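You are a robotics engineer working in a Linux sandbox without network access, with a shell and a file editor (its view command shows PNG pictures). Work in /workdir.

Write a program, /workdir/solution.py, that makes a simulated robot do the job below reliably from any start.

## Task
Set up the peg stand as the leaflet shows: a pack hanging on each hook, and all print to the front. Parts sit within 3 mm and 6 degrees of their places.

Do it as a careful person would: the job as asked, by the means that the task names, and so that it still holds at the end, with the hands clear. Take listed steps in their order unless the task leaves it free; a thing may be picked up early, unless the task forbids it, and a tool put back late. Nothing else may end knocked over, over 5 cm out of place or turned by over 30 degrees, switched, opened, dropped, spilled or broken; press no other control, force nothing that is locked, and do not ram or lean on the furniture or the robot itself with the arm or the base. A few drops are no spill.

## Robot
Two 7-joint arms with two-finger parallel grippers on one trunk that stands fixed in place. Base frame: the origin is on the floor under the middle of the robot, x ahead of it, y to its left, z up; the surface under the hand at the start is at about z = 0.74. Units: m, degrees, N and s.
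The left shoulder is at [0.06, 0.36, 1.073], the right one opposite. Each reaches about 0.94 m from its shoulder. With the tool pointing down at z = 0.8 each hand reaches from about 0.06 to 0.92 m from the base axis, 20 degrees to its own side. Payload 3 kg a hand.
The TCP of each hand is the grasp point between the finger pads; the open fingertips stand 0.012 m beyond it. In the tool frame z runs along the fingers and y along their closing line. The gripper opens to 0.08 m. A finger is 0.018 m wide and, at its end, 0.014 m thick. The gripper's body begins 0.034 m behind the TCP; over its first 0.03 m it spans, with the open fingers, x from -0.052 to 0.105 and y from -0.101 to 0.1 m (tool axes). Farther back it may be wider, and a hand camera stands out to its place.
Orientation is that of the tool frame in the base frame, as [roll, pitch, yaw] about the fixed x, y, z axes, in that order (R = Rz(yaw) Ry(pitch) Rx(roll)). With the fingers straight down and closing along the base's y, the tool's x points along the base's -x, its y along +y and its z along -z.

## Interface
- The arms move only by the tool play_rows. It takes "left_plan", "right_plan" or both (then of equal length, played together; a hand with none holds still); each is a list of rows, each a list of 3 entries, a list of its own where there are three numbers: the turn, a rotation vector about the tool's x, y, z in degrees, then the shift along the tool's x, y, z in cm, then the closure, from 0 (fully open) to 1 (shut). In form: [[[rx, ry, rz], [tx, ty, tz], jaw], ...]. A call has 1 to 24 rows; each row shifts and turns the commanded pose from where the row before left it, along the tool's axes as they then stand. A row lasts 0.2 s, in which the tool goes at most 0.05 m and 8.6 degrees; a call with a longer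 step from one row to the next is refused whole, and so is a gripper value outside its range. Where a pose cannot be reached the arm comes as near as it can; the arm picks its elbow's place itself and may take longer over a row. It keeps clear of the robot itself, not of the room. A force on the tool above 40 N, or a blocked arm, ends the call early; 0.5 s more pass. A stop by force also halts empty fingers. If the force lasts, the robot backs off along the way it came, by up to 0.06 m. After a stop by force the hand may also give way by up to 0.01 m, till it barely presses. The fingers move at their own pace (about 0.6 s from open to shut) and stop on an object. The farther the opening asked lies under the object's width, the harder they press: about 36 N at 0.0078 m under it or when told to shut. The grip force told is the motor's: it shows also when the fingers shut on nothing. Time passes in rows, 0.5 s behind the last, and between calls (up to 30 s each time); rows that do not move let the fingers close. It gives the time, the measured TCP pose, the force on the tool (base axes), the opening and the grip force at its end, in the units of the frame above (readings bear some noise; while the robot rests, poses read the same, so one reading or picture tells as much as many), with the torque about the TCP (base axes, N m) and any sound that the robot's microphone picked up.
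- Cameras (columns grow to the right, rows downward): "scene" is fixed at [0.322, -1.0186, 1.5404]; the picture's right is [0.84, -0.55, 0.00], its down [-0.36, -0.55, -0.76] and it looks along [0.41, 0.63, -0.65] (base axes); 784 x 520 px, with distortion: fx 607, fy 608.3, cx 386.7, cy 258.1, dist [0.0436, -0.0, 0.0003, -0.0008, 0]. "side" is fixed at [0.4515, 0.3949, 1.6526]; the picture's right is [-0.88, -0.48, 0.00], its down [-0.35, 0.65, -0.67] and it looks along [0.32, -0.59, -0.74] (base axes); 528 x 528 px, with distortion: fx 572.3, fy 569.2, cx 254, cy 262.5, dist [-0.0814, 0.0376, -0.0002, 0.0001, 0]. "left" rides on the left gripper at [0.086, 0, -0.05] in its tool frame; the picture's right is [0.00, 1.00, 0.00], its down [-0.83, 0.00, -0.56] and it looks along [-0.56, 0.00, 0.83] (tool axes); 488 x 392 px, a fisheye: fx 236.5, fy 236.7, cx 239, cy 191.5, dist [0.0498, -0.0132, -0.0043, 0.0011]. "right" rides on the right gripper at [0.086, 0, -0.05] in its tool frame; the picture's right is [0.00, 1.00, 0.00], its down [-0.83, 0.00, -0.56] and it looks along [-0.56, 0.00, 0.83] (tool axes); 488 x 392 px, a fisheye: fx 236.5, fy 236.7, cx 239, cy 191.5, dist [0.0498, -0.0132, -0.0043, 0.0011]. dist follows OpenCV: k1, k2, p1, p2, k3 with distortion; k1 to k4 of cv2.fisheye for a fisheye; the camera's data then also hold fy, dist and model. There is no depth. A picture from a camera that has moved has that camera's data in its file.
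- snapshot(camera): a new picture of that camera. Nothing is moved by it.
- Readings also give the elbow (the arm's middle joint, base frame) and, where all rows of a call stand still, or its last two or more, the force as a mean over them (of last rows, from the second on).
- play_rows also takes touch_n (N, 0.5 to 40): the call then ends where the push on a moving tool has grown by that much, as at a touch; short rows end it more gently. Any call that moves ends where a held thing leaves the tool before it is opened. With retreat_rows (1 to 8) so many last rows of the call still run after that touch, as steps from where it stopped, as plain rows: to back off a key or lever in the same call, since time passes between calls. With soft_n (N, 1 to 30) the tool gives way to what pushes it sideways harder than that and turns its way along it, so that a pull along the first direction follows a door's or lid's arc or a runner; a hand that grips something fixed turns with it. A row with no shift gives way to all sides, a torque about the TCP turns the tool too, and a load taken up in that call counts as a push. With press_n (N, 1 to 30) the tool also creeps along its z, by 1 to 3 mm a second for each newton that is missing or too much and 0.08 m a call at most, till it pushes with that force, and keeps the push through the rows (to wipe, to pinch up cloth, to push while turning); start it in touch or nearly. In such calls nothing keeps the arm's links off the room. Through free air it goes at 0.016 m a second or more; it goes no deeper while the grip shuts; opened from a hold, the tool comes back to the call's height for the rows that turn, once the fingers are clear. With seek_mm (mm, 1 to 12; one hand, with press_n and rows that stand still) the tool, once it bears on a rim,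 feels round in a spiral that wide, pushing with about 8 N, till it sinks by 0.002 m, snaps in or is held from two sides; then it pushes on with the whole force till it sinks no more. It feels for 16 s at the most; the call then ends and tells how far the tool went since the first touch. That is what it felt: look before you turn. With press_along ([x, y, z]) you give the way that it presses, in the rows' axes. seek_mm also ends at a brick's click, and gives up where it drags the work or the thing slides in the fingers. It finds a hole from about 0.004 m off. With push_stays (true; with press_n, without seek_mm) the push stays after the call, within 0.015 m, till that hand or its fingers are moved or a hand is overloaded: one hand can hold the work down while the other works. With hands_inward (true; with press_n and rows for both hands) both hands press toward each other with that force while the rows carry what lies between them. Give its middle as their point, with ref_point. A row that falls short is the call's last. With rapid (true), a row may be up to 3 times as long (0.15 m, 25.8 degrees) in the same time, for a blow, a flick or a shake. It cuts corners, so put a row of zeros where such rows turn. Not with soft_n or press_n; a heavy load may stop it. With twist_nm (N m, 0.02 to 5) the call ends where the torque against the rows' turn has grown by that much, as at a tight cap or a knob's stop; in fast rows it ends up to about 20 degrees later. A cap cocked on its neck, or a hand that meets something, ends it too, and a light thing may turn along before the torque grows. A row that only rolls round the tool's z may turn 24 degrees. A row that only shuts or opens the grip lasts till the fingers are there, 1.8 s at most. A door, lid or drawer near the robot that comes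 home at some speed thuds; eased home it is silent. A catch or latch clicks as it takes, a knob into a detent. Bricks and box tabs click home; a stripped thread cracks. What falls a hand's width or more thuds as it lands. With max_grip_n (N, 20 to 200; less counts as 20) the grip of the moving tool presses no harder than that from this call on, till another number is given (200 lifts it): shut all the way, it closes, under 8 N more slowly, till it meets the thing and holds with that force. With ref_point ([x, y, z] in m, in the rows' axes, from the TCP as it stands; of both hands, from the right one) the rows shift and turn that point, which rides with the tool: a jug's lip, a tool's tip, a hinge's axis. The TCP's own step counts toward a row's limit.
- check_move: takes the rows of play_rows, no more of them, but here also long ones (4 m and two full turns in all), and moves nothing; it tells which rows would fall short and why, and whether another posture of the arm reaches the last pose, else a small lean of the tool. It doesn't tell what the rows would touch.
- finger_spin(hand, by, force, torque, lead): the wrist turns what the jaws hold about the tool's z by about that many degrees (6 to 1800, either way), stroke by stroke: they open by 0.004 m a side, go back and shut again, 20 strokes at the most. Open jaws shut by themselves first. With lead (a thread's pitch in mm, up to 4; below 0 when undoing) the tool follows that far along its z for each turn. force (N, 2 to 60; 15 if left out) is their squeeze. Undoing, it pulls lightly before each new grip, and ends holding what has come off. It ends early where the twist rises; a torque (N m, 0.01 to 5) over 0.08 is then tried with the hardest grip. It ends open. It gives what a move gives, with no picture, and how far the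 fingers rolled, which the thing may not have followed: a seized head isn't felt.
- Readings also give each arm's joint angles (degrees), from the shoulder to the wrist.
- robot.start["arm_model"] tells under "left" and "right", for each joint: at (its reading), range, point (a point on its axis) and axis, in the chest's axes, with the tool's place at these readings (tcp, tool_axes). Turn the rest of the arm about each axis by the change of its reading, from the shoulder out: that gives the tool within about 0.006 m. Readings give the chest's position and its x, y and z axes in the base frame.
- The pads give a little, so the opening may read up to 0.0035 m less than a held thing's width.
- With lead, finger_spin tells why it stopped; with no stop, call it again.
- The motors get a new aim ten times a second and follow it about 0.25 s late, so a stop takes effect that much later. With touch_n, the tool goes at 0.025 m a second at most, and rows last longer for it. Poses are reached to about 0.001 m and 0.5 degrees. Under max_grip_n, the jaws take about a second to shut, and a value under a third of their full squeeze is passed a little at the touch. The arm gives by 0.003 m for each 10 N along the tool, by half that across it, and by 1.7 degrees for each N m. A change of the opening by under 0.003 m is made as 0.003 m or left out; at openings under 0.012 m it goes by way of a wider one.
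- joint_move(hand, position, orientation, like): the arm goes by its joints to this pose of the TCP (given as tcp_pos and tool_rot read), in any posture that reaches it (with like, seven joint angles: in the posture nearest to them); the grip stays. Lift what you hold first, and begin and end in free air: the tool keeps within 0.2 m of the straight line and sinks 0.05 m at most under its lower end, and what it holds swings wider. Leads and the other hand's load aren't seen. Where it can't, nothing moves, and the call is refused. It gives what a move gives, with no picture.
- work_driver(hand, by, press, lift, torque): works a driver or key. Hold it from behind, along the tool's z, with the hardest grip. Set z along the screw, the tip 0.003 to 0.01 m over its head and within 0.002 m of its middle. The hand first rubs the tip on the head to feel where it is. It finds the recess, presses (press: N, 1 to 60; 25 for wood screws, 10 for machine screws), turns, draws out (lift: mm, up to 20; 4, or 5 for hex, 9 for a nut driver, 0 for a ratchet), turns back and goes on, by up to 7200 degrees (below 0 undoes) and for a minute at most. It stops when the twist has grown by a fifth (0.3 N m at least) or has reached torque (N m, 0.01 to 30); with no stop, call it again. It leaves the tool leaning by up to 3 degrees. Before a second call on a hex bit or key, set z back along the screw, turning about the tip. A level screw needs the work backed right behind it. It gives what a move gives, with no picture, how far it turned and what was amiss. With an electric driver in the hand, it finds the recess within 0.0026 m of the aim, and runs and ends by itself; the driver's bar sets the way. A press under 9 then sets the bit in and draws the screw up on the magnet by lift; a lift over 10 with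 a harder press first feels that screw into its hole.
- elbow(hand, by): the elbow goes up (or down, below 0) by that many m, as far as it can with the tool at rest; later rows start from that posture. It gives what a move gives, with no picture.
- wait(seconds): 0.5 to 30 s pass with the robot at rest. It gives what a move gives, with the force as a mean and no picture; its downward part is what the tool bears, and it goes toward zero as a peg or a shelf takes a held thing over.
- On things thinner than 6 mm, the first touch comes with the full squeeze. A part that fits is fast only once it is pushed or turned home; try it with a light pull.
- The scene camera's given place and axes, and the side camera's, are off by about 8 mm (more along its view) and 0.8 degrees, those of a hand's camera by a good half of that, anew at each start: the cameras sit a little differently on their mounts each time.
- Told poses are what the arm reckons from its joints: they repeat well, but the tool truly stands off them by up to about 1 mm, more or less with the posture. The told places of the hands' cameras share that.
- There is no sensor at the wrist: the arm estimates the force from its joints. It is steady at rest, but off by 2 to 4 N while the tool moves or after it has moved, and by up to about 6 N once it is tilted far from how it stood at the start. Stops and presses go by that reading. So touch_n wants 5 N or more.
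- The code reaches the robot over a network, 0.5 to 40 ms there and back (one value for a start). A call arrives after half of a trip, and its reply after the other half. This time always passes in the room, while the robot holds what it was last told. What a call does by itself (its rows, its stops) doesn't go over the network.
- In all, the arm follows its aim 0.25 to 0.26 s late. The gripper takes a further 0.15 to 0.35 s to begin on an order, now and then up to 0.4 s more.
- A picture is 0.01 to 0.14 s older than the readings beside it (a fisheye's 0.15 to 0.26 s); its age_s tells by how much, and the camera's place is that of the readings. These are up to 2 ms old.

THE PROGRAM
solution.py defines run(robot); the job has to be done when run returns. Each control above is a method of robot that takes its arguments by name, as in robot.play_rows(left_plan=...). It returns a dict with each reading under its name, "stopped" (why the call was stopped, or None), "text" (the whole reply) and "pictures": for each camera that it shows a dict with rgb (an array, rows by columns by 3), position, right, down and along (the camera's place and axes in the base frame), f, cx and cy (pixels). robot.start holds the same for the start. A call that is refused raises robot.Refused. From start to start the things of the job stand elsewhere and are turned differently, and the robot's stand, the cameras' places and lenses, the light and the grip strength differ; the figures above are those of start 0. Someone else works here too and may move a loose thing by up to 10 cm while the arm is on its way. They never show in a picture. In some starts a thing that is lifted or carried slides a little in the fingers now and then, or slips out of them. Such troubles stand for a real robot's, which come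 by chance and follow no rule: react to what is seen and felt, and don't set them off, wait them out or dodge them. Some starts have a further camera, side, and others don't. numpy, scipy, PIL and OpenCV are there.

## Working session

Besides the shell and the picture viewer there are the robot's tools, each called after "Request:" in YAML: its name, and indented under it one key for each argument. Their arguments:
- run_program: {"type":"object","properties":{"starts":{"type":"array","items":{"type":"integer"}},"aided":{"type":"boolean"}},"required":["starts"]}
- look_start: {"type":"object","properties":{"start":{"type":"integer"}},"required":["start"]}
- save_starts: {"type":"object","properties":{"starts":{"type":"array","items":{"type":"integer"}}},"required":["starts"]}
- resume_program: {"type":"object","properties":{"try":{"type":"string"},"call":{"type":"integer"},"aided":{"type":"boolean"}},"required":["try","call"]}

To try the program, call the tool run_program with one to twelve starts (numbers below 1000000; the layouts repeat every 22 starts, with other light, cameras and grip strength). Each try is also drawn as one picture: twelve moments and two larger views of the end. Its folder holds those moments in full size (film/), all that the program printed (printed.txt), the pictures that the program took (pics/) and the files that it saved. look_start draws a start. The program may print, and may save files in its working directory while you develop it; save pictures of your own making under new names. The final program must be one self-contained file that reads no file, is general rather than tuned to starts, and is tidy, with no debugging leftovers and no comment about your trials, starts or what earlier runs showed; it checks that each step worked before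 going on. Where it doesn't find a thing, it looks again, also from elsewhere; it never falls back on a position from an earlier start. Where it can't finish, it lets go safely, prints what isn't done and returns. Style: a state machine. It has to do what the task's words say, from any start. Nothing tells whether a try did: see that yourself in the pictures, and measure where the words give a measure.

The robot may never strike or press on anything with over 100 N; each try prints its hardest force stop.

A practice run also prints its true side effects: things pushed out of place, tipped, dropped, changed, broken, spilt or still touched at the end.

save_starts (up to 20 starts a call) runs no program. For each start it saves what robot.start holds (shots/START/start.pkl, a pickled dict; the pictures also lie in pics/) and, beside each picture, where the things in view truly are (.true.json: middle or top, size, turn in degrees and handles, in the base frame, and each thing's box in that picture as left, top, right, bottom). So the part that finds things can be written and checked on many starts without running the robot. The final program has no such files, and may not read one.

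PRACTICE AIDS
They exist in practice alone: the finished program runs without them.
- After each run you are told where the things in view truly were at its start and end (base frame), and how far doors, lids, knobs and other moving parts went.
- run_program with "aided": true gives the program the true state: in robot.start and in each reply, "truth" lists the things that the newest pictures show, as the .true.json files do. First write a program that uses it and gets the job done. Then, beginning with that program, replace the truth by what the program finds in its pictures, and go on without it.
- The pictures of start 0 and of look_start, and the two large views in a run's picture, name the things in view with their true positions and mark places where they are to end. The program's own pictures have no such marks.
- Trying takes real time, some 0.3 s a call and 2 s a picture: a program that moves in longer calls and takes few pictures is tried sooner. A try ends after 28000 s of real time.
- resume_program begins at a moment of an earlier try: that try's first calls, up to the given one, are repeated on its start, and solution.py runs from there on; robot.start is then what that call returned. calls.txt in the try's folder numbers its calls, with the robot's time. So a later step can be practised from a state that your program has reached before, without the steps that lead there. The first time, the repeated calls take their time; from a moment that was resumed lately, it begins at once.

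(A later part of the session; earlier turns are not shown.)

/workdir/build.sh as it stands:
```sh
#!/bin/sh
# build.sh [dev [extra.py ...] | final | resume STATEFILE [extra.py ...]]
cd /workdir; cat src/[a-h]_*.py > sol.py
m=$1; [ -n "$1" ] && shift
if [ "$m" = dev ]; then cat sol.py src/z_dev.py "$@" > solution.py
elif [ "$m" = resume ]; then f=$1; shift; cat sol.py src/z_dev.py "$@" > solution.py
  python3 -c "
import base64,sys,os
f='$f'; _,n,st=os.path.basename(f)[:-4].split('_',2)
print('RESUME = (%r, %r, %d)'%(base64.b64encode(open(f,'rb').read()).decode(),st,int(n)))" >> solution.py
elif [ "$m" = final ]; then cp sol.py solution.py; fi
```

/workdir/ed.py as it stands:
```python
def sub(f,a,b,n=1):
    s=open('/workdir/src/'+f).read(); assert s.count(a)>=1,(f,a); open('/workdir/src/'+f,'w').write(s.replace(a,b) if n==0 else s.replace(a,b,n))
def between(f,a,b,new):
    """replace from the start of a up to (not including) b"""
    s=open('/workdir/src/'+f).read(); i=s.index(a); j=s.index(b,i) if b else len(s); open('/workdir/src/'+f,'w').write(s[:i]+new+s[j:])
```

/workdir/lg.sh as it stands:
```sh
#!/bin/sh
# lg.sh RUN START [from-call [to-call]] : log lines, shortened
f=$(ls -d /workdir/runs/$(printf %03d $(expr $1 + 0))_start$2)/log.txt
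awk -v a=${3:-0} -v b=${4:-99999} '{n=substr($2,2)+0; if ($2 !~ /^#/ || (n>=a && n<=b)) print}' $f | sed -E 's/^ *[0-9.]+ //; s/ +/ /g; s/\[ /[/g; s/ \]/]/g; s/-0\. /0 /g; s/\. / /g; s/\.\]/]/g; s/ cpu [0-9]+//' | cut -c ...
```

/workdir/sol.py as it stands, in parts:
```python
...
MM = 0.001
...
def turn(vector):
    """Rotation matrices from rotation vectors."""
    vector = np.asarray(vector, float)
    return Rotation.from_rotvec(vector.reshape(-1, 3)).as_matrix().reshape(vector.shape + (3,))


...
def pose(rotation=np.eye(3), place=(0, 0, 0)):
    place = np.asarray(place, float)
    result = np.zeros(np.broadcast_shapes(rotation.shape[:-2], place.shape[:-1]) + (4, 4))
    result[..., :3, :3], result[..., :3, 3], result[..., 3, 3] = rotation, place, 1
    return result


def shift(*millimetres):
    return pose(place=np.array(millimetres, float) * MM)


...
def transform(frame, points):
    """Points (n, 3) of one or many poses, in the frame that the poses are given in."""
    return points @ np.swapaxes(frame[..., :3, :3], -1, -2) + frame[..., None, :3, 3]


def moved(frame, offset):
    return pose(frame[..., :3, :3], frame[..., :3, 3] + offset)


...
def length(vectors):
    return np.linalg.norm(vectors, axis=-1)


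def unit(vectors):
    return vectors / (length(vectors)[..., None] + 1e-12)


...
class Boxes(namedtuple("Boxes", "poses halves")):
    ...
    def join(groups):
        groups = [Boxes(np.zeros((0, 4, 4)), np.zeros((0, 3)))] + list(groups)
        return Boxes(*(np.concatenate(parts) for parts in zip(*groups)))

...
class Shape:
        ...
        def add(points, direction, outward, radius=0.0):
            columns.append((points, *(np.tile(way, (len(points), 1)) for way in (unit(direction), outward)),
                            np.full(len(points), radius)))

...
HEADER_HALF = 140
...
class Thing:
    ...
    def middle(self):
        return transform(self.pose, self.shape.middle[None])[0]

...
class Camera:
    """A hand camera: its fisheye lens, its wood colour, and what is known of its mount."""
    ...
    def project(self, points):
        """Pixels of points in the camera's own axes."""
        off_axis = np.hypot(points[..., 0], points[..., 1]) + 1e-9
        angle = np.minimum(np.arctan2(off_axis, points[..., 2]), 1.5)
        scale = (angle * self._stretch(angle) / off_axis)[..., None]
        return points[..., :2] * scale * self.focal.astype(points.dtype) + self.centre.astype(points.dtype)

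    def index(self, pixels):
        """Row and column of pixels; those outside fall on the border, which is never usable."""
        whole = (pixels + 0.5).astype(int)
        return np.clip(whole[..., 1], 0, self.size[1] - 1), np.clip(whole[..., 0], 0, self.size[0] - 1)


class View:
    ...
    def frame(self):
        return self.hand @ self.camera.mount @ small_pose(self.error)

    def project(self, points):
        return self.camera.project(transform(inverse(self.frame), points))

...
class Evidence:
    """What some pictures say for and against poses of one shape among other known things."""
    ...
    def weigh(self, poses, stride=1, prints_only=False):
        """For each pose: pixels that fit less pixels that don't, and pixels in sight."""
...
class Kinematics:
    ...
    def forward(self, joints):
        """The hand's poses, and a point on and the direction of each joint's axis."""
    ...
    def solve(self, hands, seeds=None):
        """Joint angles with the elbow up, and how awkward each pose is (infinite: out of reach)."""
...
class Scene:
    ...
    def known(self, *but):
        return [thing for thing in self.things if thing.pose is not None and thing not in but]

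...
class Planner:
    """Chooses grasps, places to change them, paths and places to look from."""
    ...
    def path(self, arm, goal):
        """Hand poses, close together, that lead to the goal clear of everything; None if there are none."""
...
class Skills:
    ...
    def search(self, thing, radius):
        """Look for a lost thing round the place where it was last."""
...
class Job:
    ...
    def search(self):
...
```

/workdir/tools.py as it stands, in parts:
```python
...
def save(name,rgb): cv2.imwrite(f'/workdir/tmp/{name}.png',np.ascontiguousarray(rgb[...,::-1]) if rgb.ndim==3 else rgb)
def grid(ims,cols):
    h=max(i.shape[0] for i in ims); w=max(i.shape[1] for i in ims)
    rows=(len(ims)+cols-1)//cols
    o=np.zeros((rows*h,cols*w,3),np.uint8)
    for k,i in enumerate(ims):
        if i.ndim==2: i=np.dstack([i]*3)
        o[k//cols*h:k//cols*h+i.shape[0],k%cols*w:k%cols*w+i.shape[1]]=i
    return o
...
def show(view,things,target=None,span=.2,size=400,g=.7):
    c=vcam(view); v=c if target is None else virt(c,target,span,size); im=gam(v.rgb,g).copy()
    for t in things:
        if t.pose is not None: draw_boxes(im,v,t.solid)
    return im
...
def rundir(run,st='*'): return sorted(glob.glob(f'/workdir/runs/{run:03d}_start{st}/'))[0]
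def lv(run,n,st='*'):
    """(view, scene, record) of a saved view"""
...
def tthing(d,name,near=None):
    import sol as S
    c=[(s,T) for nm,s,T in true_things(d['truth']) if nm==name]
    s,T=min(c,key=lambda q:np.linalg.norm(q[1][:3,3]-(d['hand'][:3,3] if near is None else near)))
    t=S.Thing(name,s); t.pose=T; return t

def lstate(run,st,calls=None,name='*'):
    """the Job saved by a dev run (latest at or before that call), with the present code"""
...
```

```bash
cd /workdir && cat src/c_vision.py
```

```text
# ---------------------------------------------------------------- pictures

def ramp(values, zero_at, one_at):
    return np.clip((values - zero_at) / (one_at - zero_at), 0, 1)


def colour_share(colour, a, b, light):
    """How much pixels look like a colour, from red-green, blue-green and log brightness.

    All three are taken relative to the table's wood, which removes the camera's own cast.
    """
    if colour == "wood":
        return ramp(np.hypot(a, b), 0.04, 0.02) * ramp(light, -1.1, -0.8)
    if colour == "red":
        return ramp(a, 0.10, 0.18) * ramp(b - 0.27 * a, 0.045, 0.015) * ramp(b, -0.05, -0.02)
    if colour == "blue":
        return ramp(b, 0.13, 0.19) * ramp(a, -0.01, -0.04)
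    if colour == "yellow":
        return ramp(b, -0.08, -0.16) * ramp(a + 0.6 * b, 0.03, 0)
    if colour == "pink":
        return ramp(a, 0.07, 0.14) * ramp(b - 0.27 * a, 0.015, 0.045)
    if colour == "pale":
        return ramp(a, 0.005, 0.03) * ramp(a, 0.19, 0.12) * ramp(b - 0.27 * a, 0.015, 0.04)
    if colour == "title":
        return np.maximum(colour_share("pink", a, b, light), 0.8 * ramp(b - 0.27 * a, 0.02, 0.04) * ramp(a, 0, 0.03))
    if colour == "brown":
        return ramp(a, 0.02, 0.045) * ramp(a, 0.17, 0.13) * ramp(b, 0, -0.02) * ramp(b, -0.14, -0.1)
    grey = ramp(a, 0.03, 0.005) * ramp(b, 0.02, 0.04) * ramp(b, 0.17, 0.13)
    level = light - 8 * (b - 0.08)
    if colour == "dark":
        return np.maximum(grey * ramp(level, -0.35, -0.55), ramp(light, -1.0, -1.3))
    shaded, lit = grey * ramp(level, -0.7, -0.45), grey * ramp(level, -0.3, -0.05)
    if colour == "label":
        return shaded
    if colour == "paper":
        return np.maximum(lit, 0.6 * (1 - colour_share("wood", a, b, light)))
    return np.maximum(lit, 0.75 * shaded)


WHITES = {"white", "label"}


def widened(depth):
    return cv2.dilate(np.isfinite(depth).astype(np.uint8), np.ones((5, 5))) > 0


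def small_pose(step):
    return pose(turn(step[3:]), step[:3])


class Camera:
    """A hand camera: its fisheye lens, its wood colour, and what is known of its mount."""

    def __init__(self, picture, hand):
        self.focal = np.array([picture["f"], picture["fy"]])
        self.centre = np.array([picture["cx"], picture["cy"]])
        self.bend = np.array(picture["dist"], float)
        self.size = picture["rgb"].shape[1::-1]
        axes = np.array([picture["right"], picture["down"], picture["along"]]).T
        self.told_mount = inverse(hand) @ pose(turn(turn_vector(axes)), picture["position"])
        self.mount_error = np.zeros(6)
        self.mount_information = np.diag(np.array([4 * MM, 4 * MM, 7 * MM] + [0.6 * DEG] * 3) ** -2)
        self.rays = self._rays()
        self.usable = (self.rays[..., 2] > math.cos(60 * DEG)) & ((self.rays @ self.told_mount[2, :3]) > 0.26)
        self.wood = self._wood(picture["rgb"], hand @ self.told_mount)

    @property
    def mount(self):
        return self.told_mount @ small_pose(self.mount_error)

    def _stretch(self, angle):
        square = angle * angle
        k = [float(value) for value in self.bend]
        return 1 + square * (k[0] + square * (k[1] + square * (k[2] + square * k[3])))

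    def _rays(self):
        flat = (np.dstack(np.meshgrid(*map(np.arange, self.size))) - self.centre) / self.focal
        angle = bent = length(flat)
        for _ in range(8):
            angle = bent / self._stretch(angle)
        return np.dstack([unit(flat) * np.sin(angle)[..., None], np.cos(angle)])

    def _wood(self, rgb, frame):
        """The commonest colour at table height ahead of the camera."""
        rays = self.rays @ frame[:3, :3].T
        ahead = rays[..., 0] / np.maximum(-rays[..., 2], 1e-6)
        pixels = cv2.blur(rgb, (5, 5))[self.usable & (ahead > 0.35) & (ahead < 1.5)].astype(float) + 1
        shares = pixels / pixels.sum(1, keepdims=True)
        guesses = shares[::len(shares) // 60]
        warm = guesses[:, 0] - guesses[:, 2] > 0.03
        near = [length(shares - guess) < 0.012 for guess in (guesses[warm] if warm.any() else guesses)]
        return np.median(pixels[max(near, key=np.sum)], axis=0)

    def project(self, points):
        """Pixels of points in the camera's own axes."""
        off_axis = np.hypot(points[..., 0], points[..., 1]) + 1e-9
        angle = np.minimum(np.arctan2(off_axis, points[..., 2]), 1.5)
        scale = (angle * self._stretch(angle) / off_axis)[..., None]
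        return points[..., :2] * scale * self.focal.astype(points.dtype) + self.centre.astype(points.dtype)

    def index(self, pixels):
        """Row and column of pixels; those outside fall on the border, which is never usable."""
        whole = (pixels + 0.5).astype(int)
        return np.clip(whole[..., 1], 0, self.size[1] - 1), np.clip(whole[..., 0], 0, self.size[0] - 1)


class View:
    """One picture, with the pose of the hand that took it and boxes round the robot's parts in it."""

    def __init__(self, camera, rgb, hand, robot_parts):
        self.camera, self.hand = camera, hand
        self.error = np.zeros(6)
        self.image = cv2.GaussianBlur(rgb.astype(np.float32), (0, 0), 0.6)
        relative = cv2.GaussianBlur(self.image, (0, 0), 0.7) / camera.wood.astype(np.float32) + 0.02
        total = relative.sum(-1)
        red, green, blue = np.moveaxis(relative, -1, 0) / total
        self.features = red - green, blue - green, np.log(total / 3)
        self.robot_parts = robot_parts
        self.shares = {}

    @property
    def frame(self):
        return self.hand @ self.camera.mount @ small_pose(self.error)

    def project(self, points):
        return self.camera.project(transform(inverse(self.frame), points))

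    def share(self, colour):
        if colour not in self.shares:
            self.shares[colour] = colour_share(colour, *self.features)
        return self.shares[colour]

    def depth(self, boxes):
        """For each pixel the distance to the nearest of the boxes."""
        rays = self.camera.rays[::2, ::2]
        result = np.full(rays.shape[:2], np.inf, np.float32)
        for frame, half in zip(*boxes.at(inverse(self.frame))):
            distance, radius = length(frame[:3, 3]), length(half)
            cone = rays @ frame[:3, 3] > (math.sqrt(distance ** 2 - radius ** 2) if distance > radius else -1)
            hit = Boxes(frame[None], half[None]).entry(np.zeros(3), rays[cone])
            result[cone] = np.minimum(result[cone], hit)
        return cv2.resize(result, self.camera.size, interpolation=cv2.INTER_NEAREST)

    def free_depth(self, boxes):
        """The same, widened a little and zero at the lens' rim; and the pixels that show the robot."""
        own = self.depth(self.robot_parts)
        depth = cv2.erode(np.minimum(self.depth(boxes), own).clip(0, 9), np.ones((3, 3)))
        depth[~self.camera.usable] = 0
        depth[:3] = depth[-3:] = depth[:, :3] = depth[:, -3:] = 0
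        return depth, widened(own)


# ---------------------------------------------------------------- finding by colour

class Evidence:
    """What some pictures say for and against poses of one shape among other known things."""

    def __init__(self, shape, views, others, table=None, doubt=0.2):
        """A pixel that has the right colour, but may have it from something else, counts only by doubt."""
        self.shape, self.views, self.sights = shape, views, []
        solids = Boxes.join(other.solid for other in others)
        shiny = Boxes.join(other.shape.shiny.at(other.pose) for other in others)
        for view in views:
            depth, doubtful = view.free_depth(solids)
            doubtful |= widened(view.depth(shiny))
            if table is not None:
                doubtful |= ~table.fills(view) & (depth > 5)
            maps = []
            for colour in shape.palette:
                kin = {colour, "paper"} | (WHITES if colour in WHITES else set())
                alike = Boxes.join(other.solid for other in others if kin & set(other.shape.palette))
                taken = widened(view.depth(alike))
                value = 2 * view.share(colour) - 1
                unsure = taken | (doubtful if colour in WHITES | {"dark", "paper"} else False)
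                maps.append(np.where(unsure & (value > 0), doubt * value, value))
            self.sights.append((view, np.array(maps), depth))

    def weigh(self, poses, stride=1, prints_only=False):
        """For each pose: pixels that fit less pixels that don't, and pixels in sight."""
        shape = self.shape
        chosen = abs(shape.normals[:, 0]) > 0.9 if prints_only else slice(None, None, stride)
        points, normals = shape.points[chosen].astype(np.float32), shape.normals[chosen]
        score, seen = np.zeros((2, len(poses)))
        for view, maps, depth in self.sights:
            relative = inverse(view.frame) @ poses
            local = transform(relative.astype(np.float32), points)
            distance = np.sqrt(np.einsum("nmi,nmi->nm", local, local))
            cosine = (inverse(relative)[:, :3, 3] @ normals.T - (points * normals).sum(1)) / distance
            row, column = view.camera.index(view.camera.project(local))
            area = stride * shape.areas[chosen] * view.camera.focal.prod() * cosine / distance ** 2
            area *= (distance < depth[row, column] + 3 * MM) & (cosine > 0.25 * prints_only)
            score += (area * maps[shape.colours[chosen], row, column]).sum(1)
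            seen += area.sum(1)
        return score, seen

    def peaks(self, grid, count):
        """The places in a grid of points (..., 3) that have the shape's colours in most pictures."""
        total, sighted = np.zeros(grid.shape[:-1]), np.zeros(grid.shape[:-1])
        for view, maps, depth in self.sights:
            row, column = view.camera.index(view.project(grid))
            visible = length(grid - view.frame[:3, 3]) < depth[row, column]
            total += visible * maps.max(0)[row, column]
            sighted += visible
        cell = length(grid[0, 1, 0] - grid[0, 0, 0])
        blur = self.shape.radius / cell / 6
        field = ndimage.gaussian_filter(np.maximum(total / (sighted + 1), 0), (0, blur, blur))
        tops = (field == ndimage.maximum_filter(field, (len(grid) * 2, 1 + int(6 * blur), 1 + int(6 * blur))))
        tops &= field > max(0.25 * field.max(), 0.01)
        return grid[tops][np.argsort(-field[tops])[:count]]

    def climb(self, poses, spread, rounds=10, tries=24, stride=1):
        """Improve each pose by random steps that start at this spread and shrink."""
        random = np.random.default_rng(0)
        for k in range(rounds):
            size = len(poses), tries, 6
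            steps = (random.normal(size=size) * (random.random(size) < 0.6)) @ spread.T * 0.75 ** k
            steps[:, 0] = 0
            pivots = transform(poses, self.shape.middle[None])
            trials = nudged(poses[:, None], steps, pivots)
            scores = self.weigh(trials.reshape(-1, 4, 4), stride)[0].reshape(len(poses), tries)
            poses = trials[np.arange(len(poses)), scores.argmax(1)]
        return poses[np.argsort(-scores.max(1))]

    def best(self, poses, count):
        """The most telling of many poses, none much like a better one."""
        scores = np.concatenate([self.weigh(part, 3)[0] for part in np.array_split(poses, len(poses) // 500 + 1)])
        kept = []
        for candidate in poses[np.argsort(-scores)[:20 * count]]:
            if all(angle_between(candidate, other) > 25 or length(candidate[:3, 3] - other[:3, 3]) > 0.03
                   for other in kept):
                kept.append(candidate)
        return np.array(kept[:count])

    def facing(self, frame):
        """This pose, or a flipped one if the print clearly speaks for that."""
        flipped = frame @ self.shape.flips
        score, seen = self.weigh(flipped, prints_only=True)
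        score[0] += 0.05 * seen[0] + 60
        return flipped[score.argmax()]

    def support(self, frame):
        """From -1 to 1: how well the pixels in sight fit this pose. In shade white may look like wood."""
        score, seen = self.weigh(frame[None])
        return max(score[0] / (seen[0] + 30), -0.1 if "white" in self.shape.palette else -1)


def spread_of(across, up, tilt, yaw):
    """How uncertain a pose is (the root of its covariance), from mm and degrees."""
    return np.diag([across * MM, across * MM, up * MM, tilt * DEG, tilt * DEG, yaw * DEG])


# ---------------------------------------------------------------- measuring by edges

def nearest_edges(image, pixels, normals, reach):
    """How far along each normal the picture has an edge, and how strong that is."""
    along = np.arange(-reach - 1.5, reach + 1.51, 0.5)
    sideways = np.array([-1.5, -0.5, 0.5, 1.5])[:, None] * (normals[:, ::-1] * [1, -1])[:, None, None]
    spots = pixels[:, None, None] + along[:, None, None] * normals[:, None, None] + sideways
    spots = spots.astype(np.float32).reshape(len(pixels), -1, 2)
    profile = cv2.remap(image, spots[..., 0], spots[..., 1], cv2.INTER_CUBIC).reshape(len(pixels), -1, 4, 3).mean(2)
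    slope = length(profile[:, 2:] - profile[:, :-2])
    before, here, after = slope[:, :-2], slope[:, 1:-1], slope[:, 2:]
    merit = here * (here >= before) * (here > after) * np.exp(-(along[2:-2] / reach) ** 2)
    top = np.arange(len(pixels)), merit.argmax(1)
    fine = (before - after)[top] / np.minimum((before - 2 * here + after)[top], -1e-6) / 4
    return along[2:-2][top[1]] + np.clip(fine, -0.25, 0.25), here[top] * (merit[top] > 0)


def edge_errors(view, thing, solids, reach):
    """For a thing's edge points in sight: place, pixels per metre of shift and of thickening, error, weight."""
    shape, eye, axes = thing.shape, view.frame[:3, 3], thing.pose[:3, :3]
    points, ways = transform(thing.pose, shape.edge_points), shape.edge_ways @ axes.T
    radial = unit(np.cross(ways, points - eye)) * shape.edge_radii[:, None]
    points, outwards = points + radial, shape.edge_outwards @ axes.T + unit(radial)
    pixels = view.project(points)
    chord = view.project(points + ways * shape.spacing) - pixels
    density = np.minimum(length(chord) / 3, 1)
    keep = view.camera.usable[view.camera.index(pixels)] & (np.diff(np.cumsum(density) // 1, prepend=0) > 0)
    keep &= (pixels > 8).all(1) & (pixels < np.subtract(view.camera.size, 8)).all(1)
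    keep[keep] = solids.entry(eye, points[keep] - eye) > 0.9995
    points, pixels, normals = points[keep], pixels[keep], unit(chord[keep])[:, ::-1] * [1, -1]
    if not len(points):
        return points, points, *np.zeros((3, 0))
    error, strength = nearest_edges(view.image, pixels, normals, reach)
    gains = np.stack([((view.project(points + 1e-6 * axis) - pixels) * normals).sum(1) / 1e-6 for axis in (X, Y, Z)], 1)
    return points, gains, (gains * outwards[keep]).sum(1), error, ramp(strength, 3, 15)


def fit_edges(priors, views, others, reach=4, calibrate=False):
    """Move things ({thing: spread}) till their edges meet those in the pictures.

    Each of several pictures may be a little off its told place, and its blur may thicken or
    thin a thing. With calibrate the camera's mount is fitted too. Returns for each thing the share of its edge points that were met.
    """
    things, camera = list(priors), views[0].camera
    first_view = 6 * len(things) + 6
    wobble = np.repeat([0.5 * MM, 0.06 * DEG], 3) * (1 if len(views) > 1 else 1e-3)
    spreads = list(priors.values()) + [np.eye(6) * 1e-7] + [np.diag(wobble)] * len(views)
    sightings = list(itertools.product(enumerate(views), enumerate(things)))
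    spreads.append(np.eye(len(sightings)) * 0.3 * MM)
    stiffness = block_diag(*(np.linalg.inv(spread @ spread.T) for spread in spreads))
    mount = slice(first_view - 6, first_view)
    if calibrate:
        stiffness[mount, mount] = camera.mount_information
    travelled = np.zeros(len(stiffness))
    for view in views:
        view.error = np.zeros(6)
    for radius in [r for r in (8, 8, 6, 6, 4, 4, 3, 2) if r <= reach] + [2, 1.5, 1.5]:
        solids = Boxes.join(thing.solid for thing in things + [o for o in others if o not in priors])
        rows = []
        for k, ((v, view), (t, thing)) in enumerate(sightings):
            points, gains, thickening, error, weight = edge_errors(view, thing, Boxes.join([solids, view.robot_parts]), radius)
            jacobian = np.zeros((len(points), len(stiffness)))
            jacobian[:, 6 * t:6 * t + 6] = np.hstack([gains, np.cross(points - thing.middle, gains)])
            jacobian[:, k - len(sightings)] = thickening
            eye, axes = view.frame[:3, 3], view.frame[:3, :3]
            own = slice(first_view + 6 * v, first_view + 6 * v + 6)
            jacobian[:, own] = jacobian[:, mount] = -np.hstack([gains @ axes, np.cross(points - eye, gains) @ axes])
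            rows.append((jacobian, error, weight, np.full(len(points), t)))
        jacobian, error, weight, owner = map(np.concatenate, zip(*rows))
        step = np.zeros(len(stiffness))
        for _ in range(6):
            weighted = jacobian.T * weight / (1 + ((error - jacobian @ step) / (radius / 4)) ** 2) / 0.6 ** 2
            normal = weighted @ jacobian + stiffness
            step = np.linalg.solve(normal, weighted @ error - stiffness @ travelled)
        travelled[:-len(sightings)] += step[:-len(sightings)]
        for t, thing in enumerate(things):
            thing.pose = nudged(thing.pose, step[6 * t:6 * t + 6], thing.middle)
        camera.mount_error = camera.mount_error + step[mount]
        for v, view in enumerate(views):
            view.error = view.error + step[first_view + 6 * v:first_view + 6 * v + 6]
    if calibrate:
        camera.mount_information = np.linalg.inv(np.linalg.inv(normal)[mount, mount])
    met = weight * (abs(error - jacobian @ step) < 0.8)
    return {thing: met[owner == t].sum() / ((owner == t).sum() + 5) for t, thing in enumerate(things)}


class Table:
    """The outline of the table top: the hull of the largest patch of wood seen at its height."""

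    CELL = 0.005

    def __init__(self, views):
        self.grid = np.stack(np.meshgrid([TABLE_Z], np.arange(0.2, 1.4, self.CELL), np.arange(-1.2, 0.8, self.CELL),
                                         indexing="ij"), -1)[..., [1, 2, 0]]
        votes, sighted = np.zeros((2,) + self.grid.shape[1:3])
        for view in views:
            row, column = view.camera.index(view.project(self.grid[0]))
            visible = view.free_depth(Boxes.join([]))[0][row, column] > 5
            votes += visible * view.share("wood")[row, column]
            sighted += visible
        wood = ndimage.binary_opening(votes > 0.45 * sighted + 0.1, iterations=3)
        labels, _ = ndimage.label(wood)
        patch = labels == 1 + np.bincount(labels.ravel(), minlength=2)[1:].argmax()
        inside = np.zeros(wood.shape, np.uint8)
        if patch.any():
            cv2.fillConvexPoly(inside, cv2.convexHull(np.argwhere(patch)[:, ::-1].astype(np.int32)), 1)
        self.margins = ndimage.distance_transform_edt(np.pad(inside, 1))[1:-1, 1:-1] * self.CELL

    def margin(self, points):
        """How far inside the outline points lie; zero outside."""
        cells = np.rint((points[..., :2] - self.grid[0, 0, 0, :2]) / self.CELL)
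        cells = np.clip(cells, 0, np.subtract(self.margins.shape, 1)).astype(int)
        return self.margins[cells[..., 0], cells[..., 1]]

    def fills(self, view):
        """The pixels whose rays end on the table."""
        rays, eye = view.camera.rays @ view.frame[:3, :3].T, view.frame[:3, 3]
        return self.margin(eye + rays * (eye[2] - TABLE_Z) / np.maximum(-rays[..., 2:], 1e-3)) > 0.01

    def layers(self, heights):
        """A grid of points at these heights over the table."""
        rows, columns = ndimage.find_objects((self.margins > 0).astype(int))[0]
        return self.grid[:, rows, columns] + np.multiply.outer(heights, Z)[:, None, None]


def resting_poses(shape, places, floors=(TABLE_Z,), rests=None, step=15):
    """All ways in which the shape can lie on those floors with its middle over those places."""
    turned = (about(Z, np.arange(0, 360, step))[:, None] @ (shape.rests if rests is None else rests)).reshape(-1, 4, 4)
    middles = transform(turned, shape.middle[None])[:, 0] * [1, 1, 0]
    return np.array([moved(turned, [x, y, floor] - middles) for x, y, _ in places for floor in floors]).reshape(-1, 4, 4)
```

```bash
cd /workdir && cat > tmp/a.py <<'E'
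import sys; sys.path.insert(0,'/workdir')
from tools import *
ims=[]
for n in (65,66,67,68,71,72):
    v,sc,d=lv(17,n,'7')
    ims.append(show(v,[sc.header],None,g=.8))
save('a',grid(ims,3))
E
python tmp/a.py
```

```text
(no output)
```

View /workdir/tmp/a.png

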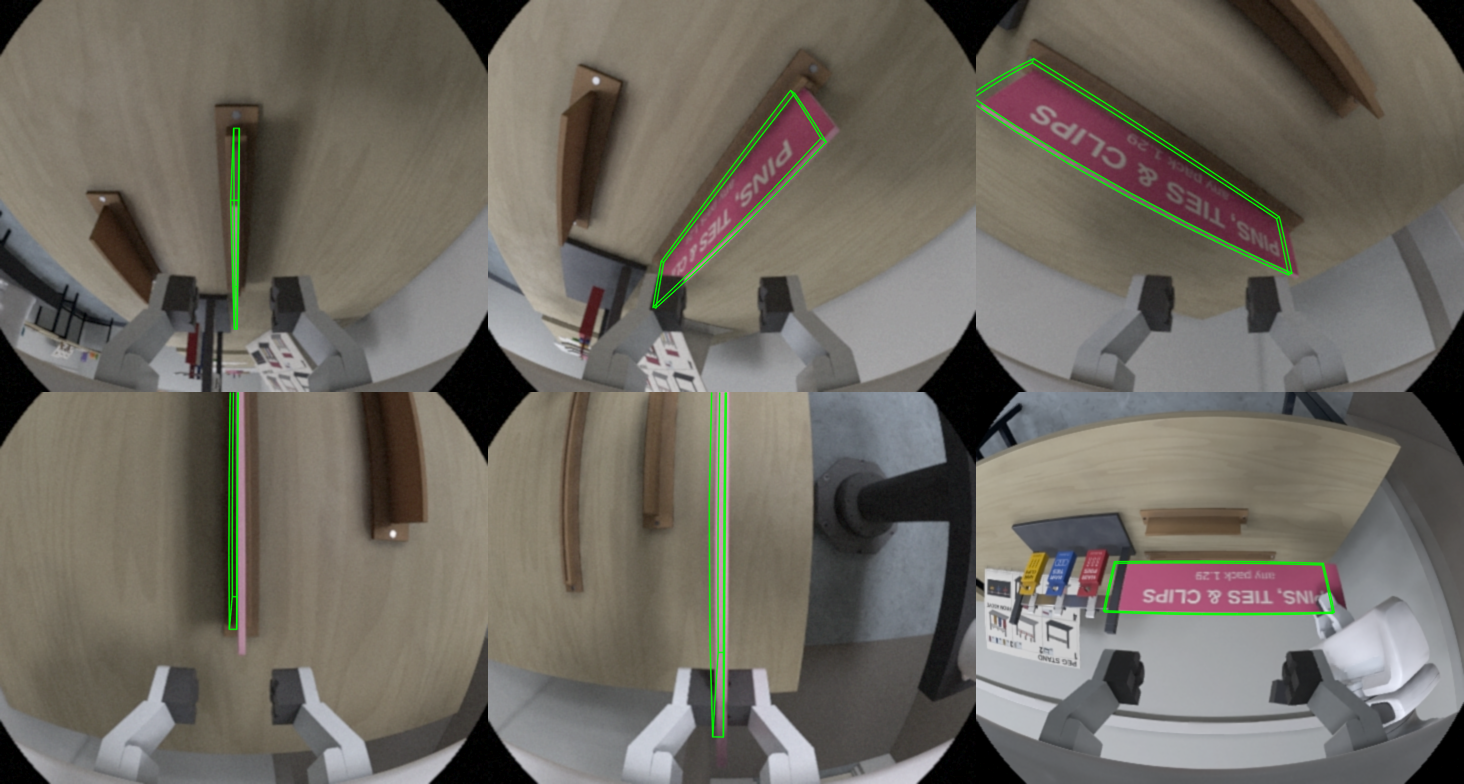

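```bash
cd /workdir && cat > tmp/e.py <<'E'
from ed import *
sub('c_vision.py','''    def support(self, frame):''','''    def lengthwise(self, frame, before):
        """A long board's ends weigh little beside its sides, so its place along its length is sought apart."""
        way, offsets = frame[:3, 1], np.arange(-30, 30.1, 1.5)
        back = way @ np.diff(transform(np.array([frame, before]), self.shape.middle[None])[:, 0], axis=0)[0]
        poses = moved(frame, np.outer(back + offsets * MM, way))
        score, seen = self.weigh(poses)
        misfit = seen * (score / (seen + 30)).max() - score
        return poses[(misfit + (PEN0 + PEN1 * seen.mean()) * abs(offsets)).argmin()]

    def support(self, frame):''')
E
python tmp/e.py; ./build.sh; cat > tmp/a.py <<'E'
import sys,re; sys.path.insert(0,'/workdir')
from tools import *
import sol as S
cases=[]
for run,st in [(17,s) for s in '4 6 7 8 9 12 14 17'.split()]:
    L=[l for l in open(rundir(run,st)+'log.txt') if 'follow header' in l][:13]
    for l in L:
        ns=eval(re.search(r'header (\[[^]]*\])',l).group(1)); vs=[lv(run,n,st) for n in ns]
        d=vs[int(np.argmax(ns))][2]; sc=vs[int(np.argmax(ns))][1]
        try: T=tthing(d,'header').pose
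        except Exception: continue
        mv=np.array(re.search(r'moved \[([^]]*)\]',l).group(1).split(),float)
        P=S.pose(S.turn(mv[3:]*S.DEG)@sc.header.pose[:3,:3],sc.header.pose[:3,3]+mv[:3]*1e-3)
        P=S.moved(P,P[:3,1]*(P[:3,1]@((T@S.shift(0,0,35))[:3,3]-(P@S.shift(0,0,35))[:3,3])))
        ev=S.Evidence(S.HEADER,[v[0] for v in vs],sc.known(sc.header),sc.table)
        offs=np.arange(-45,45.1,1.5); score,seen=ev.weigh(S.moved(P,np.outer(offs*1e-3,P[:3,1])))
        cases.append((st,ns,score,seen))
pickle.dump(cases,open('tmp/hl.pkl','wb'))
E
time python tmp/a.py; cat > tmp/b.py <<'E'
import pickle,numpy as np
C=pickle.load(open('/workdir/tmp/hl.pkl','rb')); offs=np.arange(-45,45.1,1.5)
for p0,p1 in [(2,0),(5,0),(10,0),(5,.0005),(5,.001),(10,.001),(5,.002),(20,0)]:
    out={}
    for d in (0,-15,15,6,-6):
        R=[]
        for st,ns,score,seen in C:
            m=abs(offs-d)<=30; sc,se,o=score[m],seen[m],offs[m]
            R.append(o[(se*(sc/(se+30)).max()-sc+(p0+p1*se.mean())*abs(o-d)).argmin()])
        out[d]=np.array(R)
    two=np.array([len(c[1])==2 and c[1][1]>c[1][0] for c in C])
    print(p0,p1,'moved wrongly',(abs(out[0])>2).sum(),'max',abs(out[0]).max(),'| watched fixed',[(abs(out[d][two])<=3).sum() for d in (-15,15,6,-6)],'of',two.sum(),len(C))
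E
python tmp/b.py
```

```text
2 0 moved wrongly 36 max 27.0 | watched fixed [np.int64(37), np.int64(41), np.int64(41), np.int64(39)] of 46 102
5 0 moved wrongly 31 max 21.0 | watched fixed [np.int64(36), np.int64(41), np.int64(41), np.int64(39)] of 46 102
10 0 moved wrongly 30 max 21.0 | watched fixed [np.int64(34), np.int64(40), np.int64(40), np.int64(38)] of 46 102
5 0.0005 moved wrongly 29 max 21.0 | watched fixed [np.int64(34), np.int64(40), np.int64(40), np.int64(38)] of 46 102
5 0.001 moved wrongly 28 max 21.0 | watched fixed [np.int64(31), np.int64(39), np.int64(39), np.int64(38)] of 46 102
10 0.001 moved wrongly 27 max 16.5 | watched fixed [np.int64(29), np.int64(35), np.int64(36), np.int64(38)] of 46 102
5 0.002 moved wrongly 24 max 16.5 | watched fixed [np.int64(26), np.int64(34), np.int64(35), np.int64(36)] of 46 102
20 0 moved wrongly 27 max 16.5 | watched fixed [np.int64(28), np.int64(35), np.int64(35), np.int64(37)] of 46 102
real	0m20.607s
user	0m19.366s
sys	0m1.197s
```

```bash
cd /workdir && cat > tmp/b.py <<'E'
import pickle,numpy as np
C=pickle.load(open('/workdir/tmp/hl.pkl','rb')); offs=np.arange(-45,45.1,1.5)
for st,ns,score,seen in C:
    b=offs[score.argmax()]
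    if abs(b)>2 or st=='7': print(st,ns,'best',b,'score',score[[10,20,26,30,34,40,50]].round().astype(int),'seen',seen[30].round())
E
python tmp/b.py | cut -c1-150 | head -60
```

```text
4 [90] best -12.0 score [682 804 674 588 664 650 332] seen 949.0
4 [91, 90] best -13.5 score [1521 1802 1489 1268 1217 1086  655] seen 2214.0
4 [92, 91, 90] best -15.0 score [2429 2909 2424 2230 2028  771  -74] seen 3778.0
4 [93, 94] best -4.5 score [ 8260  9529 10428 10325  9953  9223  7322] seen 12071.0
4 [96, 95, 93, 94] best -3.0 score [11892 13258 14068 14323 13671 12584 11180] seen 16416.0
4 [98, 99] best 6.0 score [4836 5593 5617 5811 6340 5972 5198] seen 7742.0
4 [100, 101] best 6.0 score [4795 5748 5558 6205 6327 6193 5415] seen 7749.0
4 [102, 103] best 10.5 score [4710 5170 5293 5453 6040 5467 5259] seen 6990.0
6 [71] best -7.5 score [763 903 917 771 709 681 503] seen 1060.0
6 [72, 71] best -12.0 score [1692 2013 1795 1545 1613 1447  979] seen 2513.0
6 [73, 72, 71] best -12.0 score [2695 3267 2763 2576 2387 2116  970] seen 4199.0
6 [78, 77, 76, 74, 75] best -3.0 score [13158 14764 15309 15629 15307 14656 13258] seen 17400.0
6 [79, 80] best 4.5 score [5399 6182 6268 6844 6943 6729 5857] seen 8307.0
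6 [81, 82] best 4.5 score [5398 6125 6268 6898 6932 6751 6172] seen 8310.0
6 [83, 84] best 3.0 score [5244 6083 5918 6562 6664 6375 5583] seen 7538.0
7 [65] best -10.5 score [845 941 961 799 526 637 585] seen 1170.0
7 [66, 67] best 0.0 score [18698 20833 22300 23412 22573 20987 17960] seen 26000.0
7 [68] best 6.0 score [1588 1754 1880 1893 2000 1893 1591] seen 1893.0
7 [69, 68] best 6.0 score [4123 4652 4757 4923 5170 4782 4318] seen 5129.0
7 [70, 69, 68] best 6.0 score [8541 9141 9410 9847 9858 9685 8949] seen 9847.0
7 [71, 72] best -1.5 score [11310 12804 13188 13534 13060 12105 11588] seen 15132.0
7 [73, 71, 72] best -1.5 score [12294 14025 14451 14831 14656 13593 12712] seen 17165.0
7 [74, 73, 71, 72] best 0.0 score [14361 15365 16592 16711 16109 14912 14579] seen 20314.0
7 [75, 74, 73, 71, 72] best -1.5 score [16944 18073 18939 19271 18301 17118 17163] seen 23614.0
7 [76, 77] best 0.0 score [4633 5640 6790 7668 6840 6182 4431] seen 12952.0
7 [78, 79] best 0.0 score [4543 5601 6776 7580 6715 6062 4425] seen 12944.0
7 [80, 81] best 0.0 score [4301 5285 6400 7352 6471 5751 4232] seen 12623.0
7 [82, 83] best 1.5 score [4539 5838 6180 7275 6673 6082 4436] seen 12220.0
8 [88] best -4.5 score [ 847  969 1031  993  999  868  915] seen 1111.0
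8 [89, 88] best -7.5 score [1736 2033 2121 1883 1869 1658 1504] seen 2399.0
8 [90, 89, 88] best -10.5 score [2672 3241 3115 2625 2526 2481 1761] seen 3918.0
8 [93, 91, 92] best -6.0 score [6356 7225 7585 7352 7249 6705 5978] seen 9249.0
8 [94, 93, 91, 92] best -7.5 score [7689 8567 9046 8700 8572 8152 7354] seen 11094.0
8 [95, 94, 93, 91, 92] best -7.5 score [ 9112 10245 10426 10503 10060  9691  8764] seen 13115.0
8 [100, 101] best 6.0 score [6862 7951 8041 8405 8691 8158 7300] seen 12260.0
8 [102, 103] best 3.0 score [6280 7249 7871 7920 7818 7689 6951] seen 12452.0
9 [66] best -10.5 score [834 934 921 763 601 641 276] seen 1157.0
9 [67, 66] best -10.5 score [2175 2570 2618 2018 1807 1688  473] seen 3193.0
9 [70] best 6.0 score [1264 1420 1541 1646 1659 1550 1335] seen 1689.0
9 [71, 70] best 4.5 score [3419 3806 4105 4371 4373 4136 3691] seen 4394.0
9 [72, 71, 70] best 3.0 score [6775 7695 8201 8402 8618 8261 7473] seen 8575.0
9 [73, 74] best 4.5 score [11172 12713 13547 13679 13593 12388 11470] seen 14819.0
9 [75, 73, 74] best -4.5 score [13018 14772 15467 15778 15608 13985 13171] seen 16915.0
9 [77, 76, 75, 73, 74] best -3.0 score [17867 19512 20042 19960 20162 18702 16643] seen 22847.0
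12 [71] best 4.5 score [2806 3308 3532 3616 3645 3503 3086] seen 3908.0
12 [72, 71] best 4.5 score [7270 8512 9001 9078 9078 8851 7898] seen 10000.0
12 [73, 72, 71] best 3.0 score [13647 15036 15947 16191 15857 15081 14320] seen 18386.0
12 [74, 75] best 3.0 score [7305 8484 9254 9703 9491 8515 6934] seen 13436.0
12 [76] best 3.0 score [ 723 1252 1637 1821 1765 1206  630] seen 2354.0
14 [75] best -12.0 score [760 863 703 755 684 601 396] seen 1123.0
14 [78] best 6.0 score [1292 1454 1579 1686 1703 1590 1279] seen 1686.0
14 [79, 78] best 4.5 score [3415 3808 4111 4380 4388 4145 3597] seen 4399.0
14 [80, 79, 78] best 4.5 score [6803 7744 7976 8478 8699 8336 7430] seen 8691.0
14 [81, 82] best -3.0 score [11232 12353 13439 13671 13120 11993 10933] seen 14784.0
14 [84, 83, 81, 82] best 6.0 score [13930 15768 16562 16957 17215 15451 14082] seen 19416.0
14 [85, 84, 83, 81, 82] best -6.0 score [16603 18194 19304 19108 18666 18164 16379] seen 22497.0
17 [91, 92] best 4.5 score [4588 5116 5328 5630 5494 5211 4894] seen 8616.0
17 [95, 96] best 3.0 score [4502 5090 5303 5267 5346 5152 4917] seen 8686.0
17 [97, 98] best 13.5 score [4602 4930 4856 5176 5481 5162 4421] seen 8641.0
17 [99, 100] best 3.0 score [4438 4869 4919 5277 5234 5210 4632] seen 7906.0
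```

```bash
cd /workdir && cat > tmp/e.py <<'E'
from ed import *
between('c_vision.py','    def lengthwise(self','    def support(self','''    def header_offset(self, frame):
        """By how many mm the header lies along its length from this pose; its long edges don't tell that."""
        offsets, along = np.arange(-30, 31), np.arange(-HEADER_HALF - 30, HEADER_HALF + 30) + 0.5
        points = transform(frame, np.array(list(itertools.product([0], along, range(6, 66, 6)))) * MM)
        votes = np.zeros(len(points))
        for view, maps, depth in self.sights:
            rays = points - view.frame[:3, 3]
            across, lengthwise, _ = abs(unit(rays) @ frame[:3, :3]).T
            row, column = view.camera.index(view.project(points))
            votes += (length(rays) < depth[row, column]) * (across > 0.15 + 0.3 * lengthwise) * maps.max(0)[row, column]
        scores = np.convolve(votes.reshape(len(along), -1).sum(1), np.ones(2 * HEADER_HALF), "valid")
        return offsets[(scores - 2 * abs(offsets)).argmax()]

''')
E
python tmp/e.py; ./build.sh; cat > tmp/a.py <<'E'
import sys,re; sys.path.insert(0,'/workdir')
from tools import *
import sol as S
for run,st in [(17,s) for s in '4 6 7 8 9 12 14 17'.split()]:
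    L=[l for l in open(rundir(run,st)+'log.txt') if 'follow header' in l][:15]; out=[]
    for l in L:
        ns=eval(re.search(r'header (\[[^]]*\])',l).group(1)); vs=[lv(run,n,st) for n in ns]
        d=vs[int(np.argmax(ns))][2]; sc=vs[int(np.argmax(ns))][1]
        try: T=tthing(d,'header').pose
        except Exception: continue
        mv=np.array(re.search(r'moved \[([^]]*)\]',l).group(1).split(),float)
        P=S.pose(S.turn(mv[3:]*S.DEG)@sc.header.pose[:3,:3],sc.header.pose[:3,3]+mv[:3]*1e-3)
        P=S.moved(P,P[:3,1]*(P[:3,1]@((T@S.shift(0,0,35))[:3,3]-(P@S.shift(0,0,35))[:3,3])))
        ev=S.Evidence(S.HEADER,[v[0] for v in vs],sc.known(sc.header),sc.table)
        out.append('%d:%s'%(max(ns),'/'.join(str(d+ev.header_offset(P@S.shift(0,d,0))) for d in (0,15,-15))))
    print(st,' '.join(out))
E
time python tmp/a.py
```

```text
4 90:0/15/-15 91:0/15/-15 92:0/15/-15 94:0/1/0 95:0/0/0 96:0/0/0 97:0/0/0 99:3/3/3 101:3/3/3 103:2/3/2 105:1/3/1 107:1/1/1
6 71:0/15/-15 72:0/15/-15 73:0/15/-15 75:-1/-1/-1 76:-1/-1/-1 77:-1/-1/-1 78:-1/-1/-1 80:1/2/1 82:1/2/1 84:0/1/0 86:1/1/1 88:0/0/-1 97:0/1/-3
7 65:0/15/-15 67:0/0/0 68:0/15/-15 69:0/15/-15 70:0/15/-15 72:0/2/-2 73:0/2/-2 74:0/2/-2 75:0/1/-4 77:0/1/0 79:0/1/0 81:0/1/0 83:1/1/1 85:1/1/1 87:2/2/2
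8 88:0/15/-15 89:0/15/-15 90:0/15/-15 92:-1/-1/-2 93:-2/-2/-2 94:-2/-2/-2 95:-2/-2/-2 97:2/2/2 99:2/2/2 101:2/3/2 103:2/3/2 105:0/1/0
9 66:0/15/-15 67:0/15/-15 69:0/0/0 70:0/15/-15 71:0/15/-15 72:0/15/-15 74:0/0/-1 75:0/0/-1 76:0/0/-1 77:0/0/-1 79:0/1/0 81:1/1/1 83:1/1/1 85:1/2/1 87:1/2/1
12 66:0/15/-15 67:0/15/-15 68:0/15/-15 70:0/0/0 71:0/15/-15 72:0/15/-15 73:0/15/-15 75:0/1/0 76:0/15/-15 77:0/15/-15 78:0/15/-15 80:-1/-1/-1 81:-1/-1/-2 82:-1/-1/-1 83:-1/-1/-1
14 75:0/15/-15 77:-1/-1/-1 78:0/15/-15 79:0/15/-15 80:0/15/-15 82:-1/-1/-1 83:-1/-1/-1 84:-1/-1/-1 85:-2/-2/-2 87:0/0/0 89:0/0/0 91:0/0/0 93:0/1/0 95:0/1/0 97:0/0/0
17 83:0/15/-15 84:0/15/-15 85:0/15/-15 87:0/0/-1 88:0/0/-1 89:0/0/-1 90:0/0/-1 92:2/2/2 94:2/2/2 96:2/2/2 98:2/3/2 100:2/2/2 102:1/2/1 104:0/2/-1 106:0/0/0
real	0m23.213s
user	0m21.010s
sys	0m1.584s
```

```bash
cd /workdir && cat > tmp/a.py <<'E'
import sys; sys.path.insert(0,'/workdir')
from tools import *
for n in range(103,120):
    d=pickle.load(open(rundir(17,'7')+'v%03d.pkl'%n,'rb'))
    print(n,d['side'],[(t['centre'],t['yaw']) for t in d['truth'] if 'frame' in t['name']])
E
python tmp/a.py; sed -n '395,404p;430,442p' runs/017_start7/calls.txt | cut -c1-150; ./lg.sh 17 15 | grep -B6 -A3 "fell short" | cut -c1-170 | head -40;  ./lg.sh 16 3 | grep -B4 -A1 "fell short" | cut -c1-170 | head -20
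```

```text
103 left [([0.768, -0.255, 0.848], -93.0)]
104 right [([0.771, -0.256, 0.848], -94.0)]
105 left [([0.771, -0.256, 0.848], -94.0)]
106 right [([0.771, -0.256, 0.848], -94.0)]
107 left [([0.771, -0.256, 0.848], -94.0)]
108 right [([0.771, -0.256, 0.848], -94.0)]
109 right [([0.771, -0.256, 0.848], -94.0)]
110 right [([0.771, -0.256, 0.848], -94.0)]
111 right [([0.771, -0.256, 0.848], -94.0)]
112 right [([0.771, -0.256, 0.848], -94.0)]
113 right [([0.771, -0.256, 0.848], -94.0)]
114 right [([0.778, -0.266, 0.848], -98.0)]
115 left [([0.778, -0.266, 0.848], -98.0)]
116 right [([0.778, -0.266, 0.848], -98.0)]
117 left [([0.778, -0.266, 0.848], -98.0)]
118 right [([0.778, -0.266, 0.848], -98.0)]
119 left [([0.778, -0.266, 0.848], -98.0)]
395 579.0 s play_rows
396 581.3 s play_rows
397 582.5 s play_rows
398 583.3 s play_rows
399 583.3 s snapshot
400 584.0 s play_rows
401 584.0 s snapshot
402 588.8 s play_rows
403 593.1 s play_rows
404 595.7 s play_rows
430 640.0 s play_rows
431 643.1 s play_rows
432 644.0 s play_rows
433 644.7 s play_rows
434 648.5 s play_rows
435 649.3 s play_rows
436 649.3 s snapshot
437 650.0 s play_rows
438 650.1 s snapshot
439 652.3 s play_rows
440 652.3 s snapshot
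441 653.1 s play_rows
442 653.1 s snapshot
#303 jaws right 0 {'max_grip_n': 20} -> 0.0076 F [-6.5 -2.4 2.8]
#304 LOST header (0.8492 0.0297 0.7873)[-0.2 -0.8 -0]
#304 TROUBLE the header slipped out of the fingers
#304 RECOVER ('header', None)
#304 CHOOSE ('header', None)
#304 SEARCH ('header', None)
#306 TROUBLE the right arm fell short of a pose
#306 RECOVER ('header', None)
#306 CHOOSE ('header', None)
#306 SEARCH ('header', None)
--
#342 SEARCH ('header', None)
#342 SURVEY ('header', None)
#368 find header [89, 90, 91, 92, 93, 94, 95, 96] [] None 
#368 CHOOSE ('header', None)
#368 SEARCH ('header', None)
#368 SURVEY ('header', None)
#382 TROUBLE the right arm fell short of a pose
#382 RECOVER ('header', None)
#382 CHOOSE ('header', None)
#382 SEARCH ('header', None)
#331 find hook [83, 84, 85, 86, 87, 88, 89, 90] [0.4, 0.35, 0.27, 0.26, 0.38, 0.31] None 
#331 CHOOSE ('hook', 2)
#331 SEARCH ('hook', 2)
#331 SURVEY ('hook', 2)
#345 TROUBLE the right arm fell short of a pose
#345 RECOVER ('hook', 2)
```

```bash
cd /workdir && cat > tmp/a.py <<'E'
import sys; sys.path.insert(0,'/workdir')
from tools import *
import zlib,io
for run,st in [(17,s) for s in '4 5 6 7 8 9 11 12 13 14 15 17'.split()]+[(16,'0'),(16,'3')]:
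    out=[]; first=True
    for f in sorted(glob.glob(rundir(run,st)+'state_*.bin')):
        n=int(f.split('state_')[1][:4])
        if first: S,job=lstate(run,st,n); first=False; S.Planner.__init__=lambda s,*a: setattr(s,'grasps',None); S.Camera._rays=lambda s: np.zeros((1,1,3))
        S,job=lstate(run,st,n)
        for a in job.skills.arms:
            (q,),_=a.kinematics.solve(a.pose[None]); e=a.kinematics.forward(np.array([q,a.joints]))[1][:,3]
            d=np.linalg.norm(e[0]-e[1])
            if d>0.09 or abs(a.joints[2])>1.2: out.append((n,a.side[0],int(d*1e3),int((e[1]-e[0])[2]*1e3),np.degrees(a.joints).round().astype(int).tolist()))
    seen=set(); o=[x for x in out if not (tuple(x[4]) in seen or seen.add(tuple(x[4])))]
    print(run,st,len(o)); 
    for x in o[:7]: print('   ',*x)
E
python tmp/a.py 2>&1 | cut -c1-120 | head -80
```

```text
17 4 1
    381 r 106 -24 [-5, 40, 47, 101, 18, 27, 104]
17 5 0
17 6 0
17 7 11
    238 r 99 -19 [-47, 39, 34, 107, -44, 31, -142]
    253 r 111 -25 [-38, 36, 44, 106, -41, 37, -152]
    304 r 138 -40 [-102, -41, 121, 103, 88, 66, 71]
    394 r 133 -67 [-139, -64, 108, 64, 58, 87, 74]
    401 r 118 -58 [-141, -62, 107, 60, 56, 92, 75]
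    403 r 238 -102 [-96, -50, 84, 112, 44, 78, 68]
    412 r 122 -30 [-133, -36, 127, 106, 42, 63, -145]
17 8 0
17 9 2
    309 r 112 -26 [-108, -36, 129, 103, 83, 60, 70]
    339 r 91 -34 [-158, -53, 124, 64, 79, 101, 65]
17 11 3
    260 r 90 -16 [-33, 33, 37, 107, -34, 34, -157]
    300 r 123 -34 [-104, -42, 127, 97, 86, 62, 76]
    325 r 94 -35 [-153, -54, 122, 64, 80, 99, 67]
17 12 0
17 13 5
    333 r 96 -17 [-13, 36, 36, 105, -69, 28, -110]
    366 r 98 -20 [-22, 37, 39, 102, -42, 38, -140]
    400 r 111 -25 [-34, 36, 44, 106, -43, 37, -146]
    440 r 129 -37 [-103, -43, 125, 98, 88, 63, 75]
    471 r 107 -42 [-145, -54, 118, 67, 82, 96, 70]
17 14 0
17 15 2
    316 r 91 -11 [9, -34, -27, 144, -16, 68, -8]
    382 l 115 -16 [37, -40, -28, 147, -18, 70, 21]
17 17 1
    378 r 100 -23 [-6, 46, 40, 100, 21, 29, 93]
16 0 0
16 3 1
    345 l 98 -12 [32, -38, -24, 147, -16, 69, 19]
```

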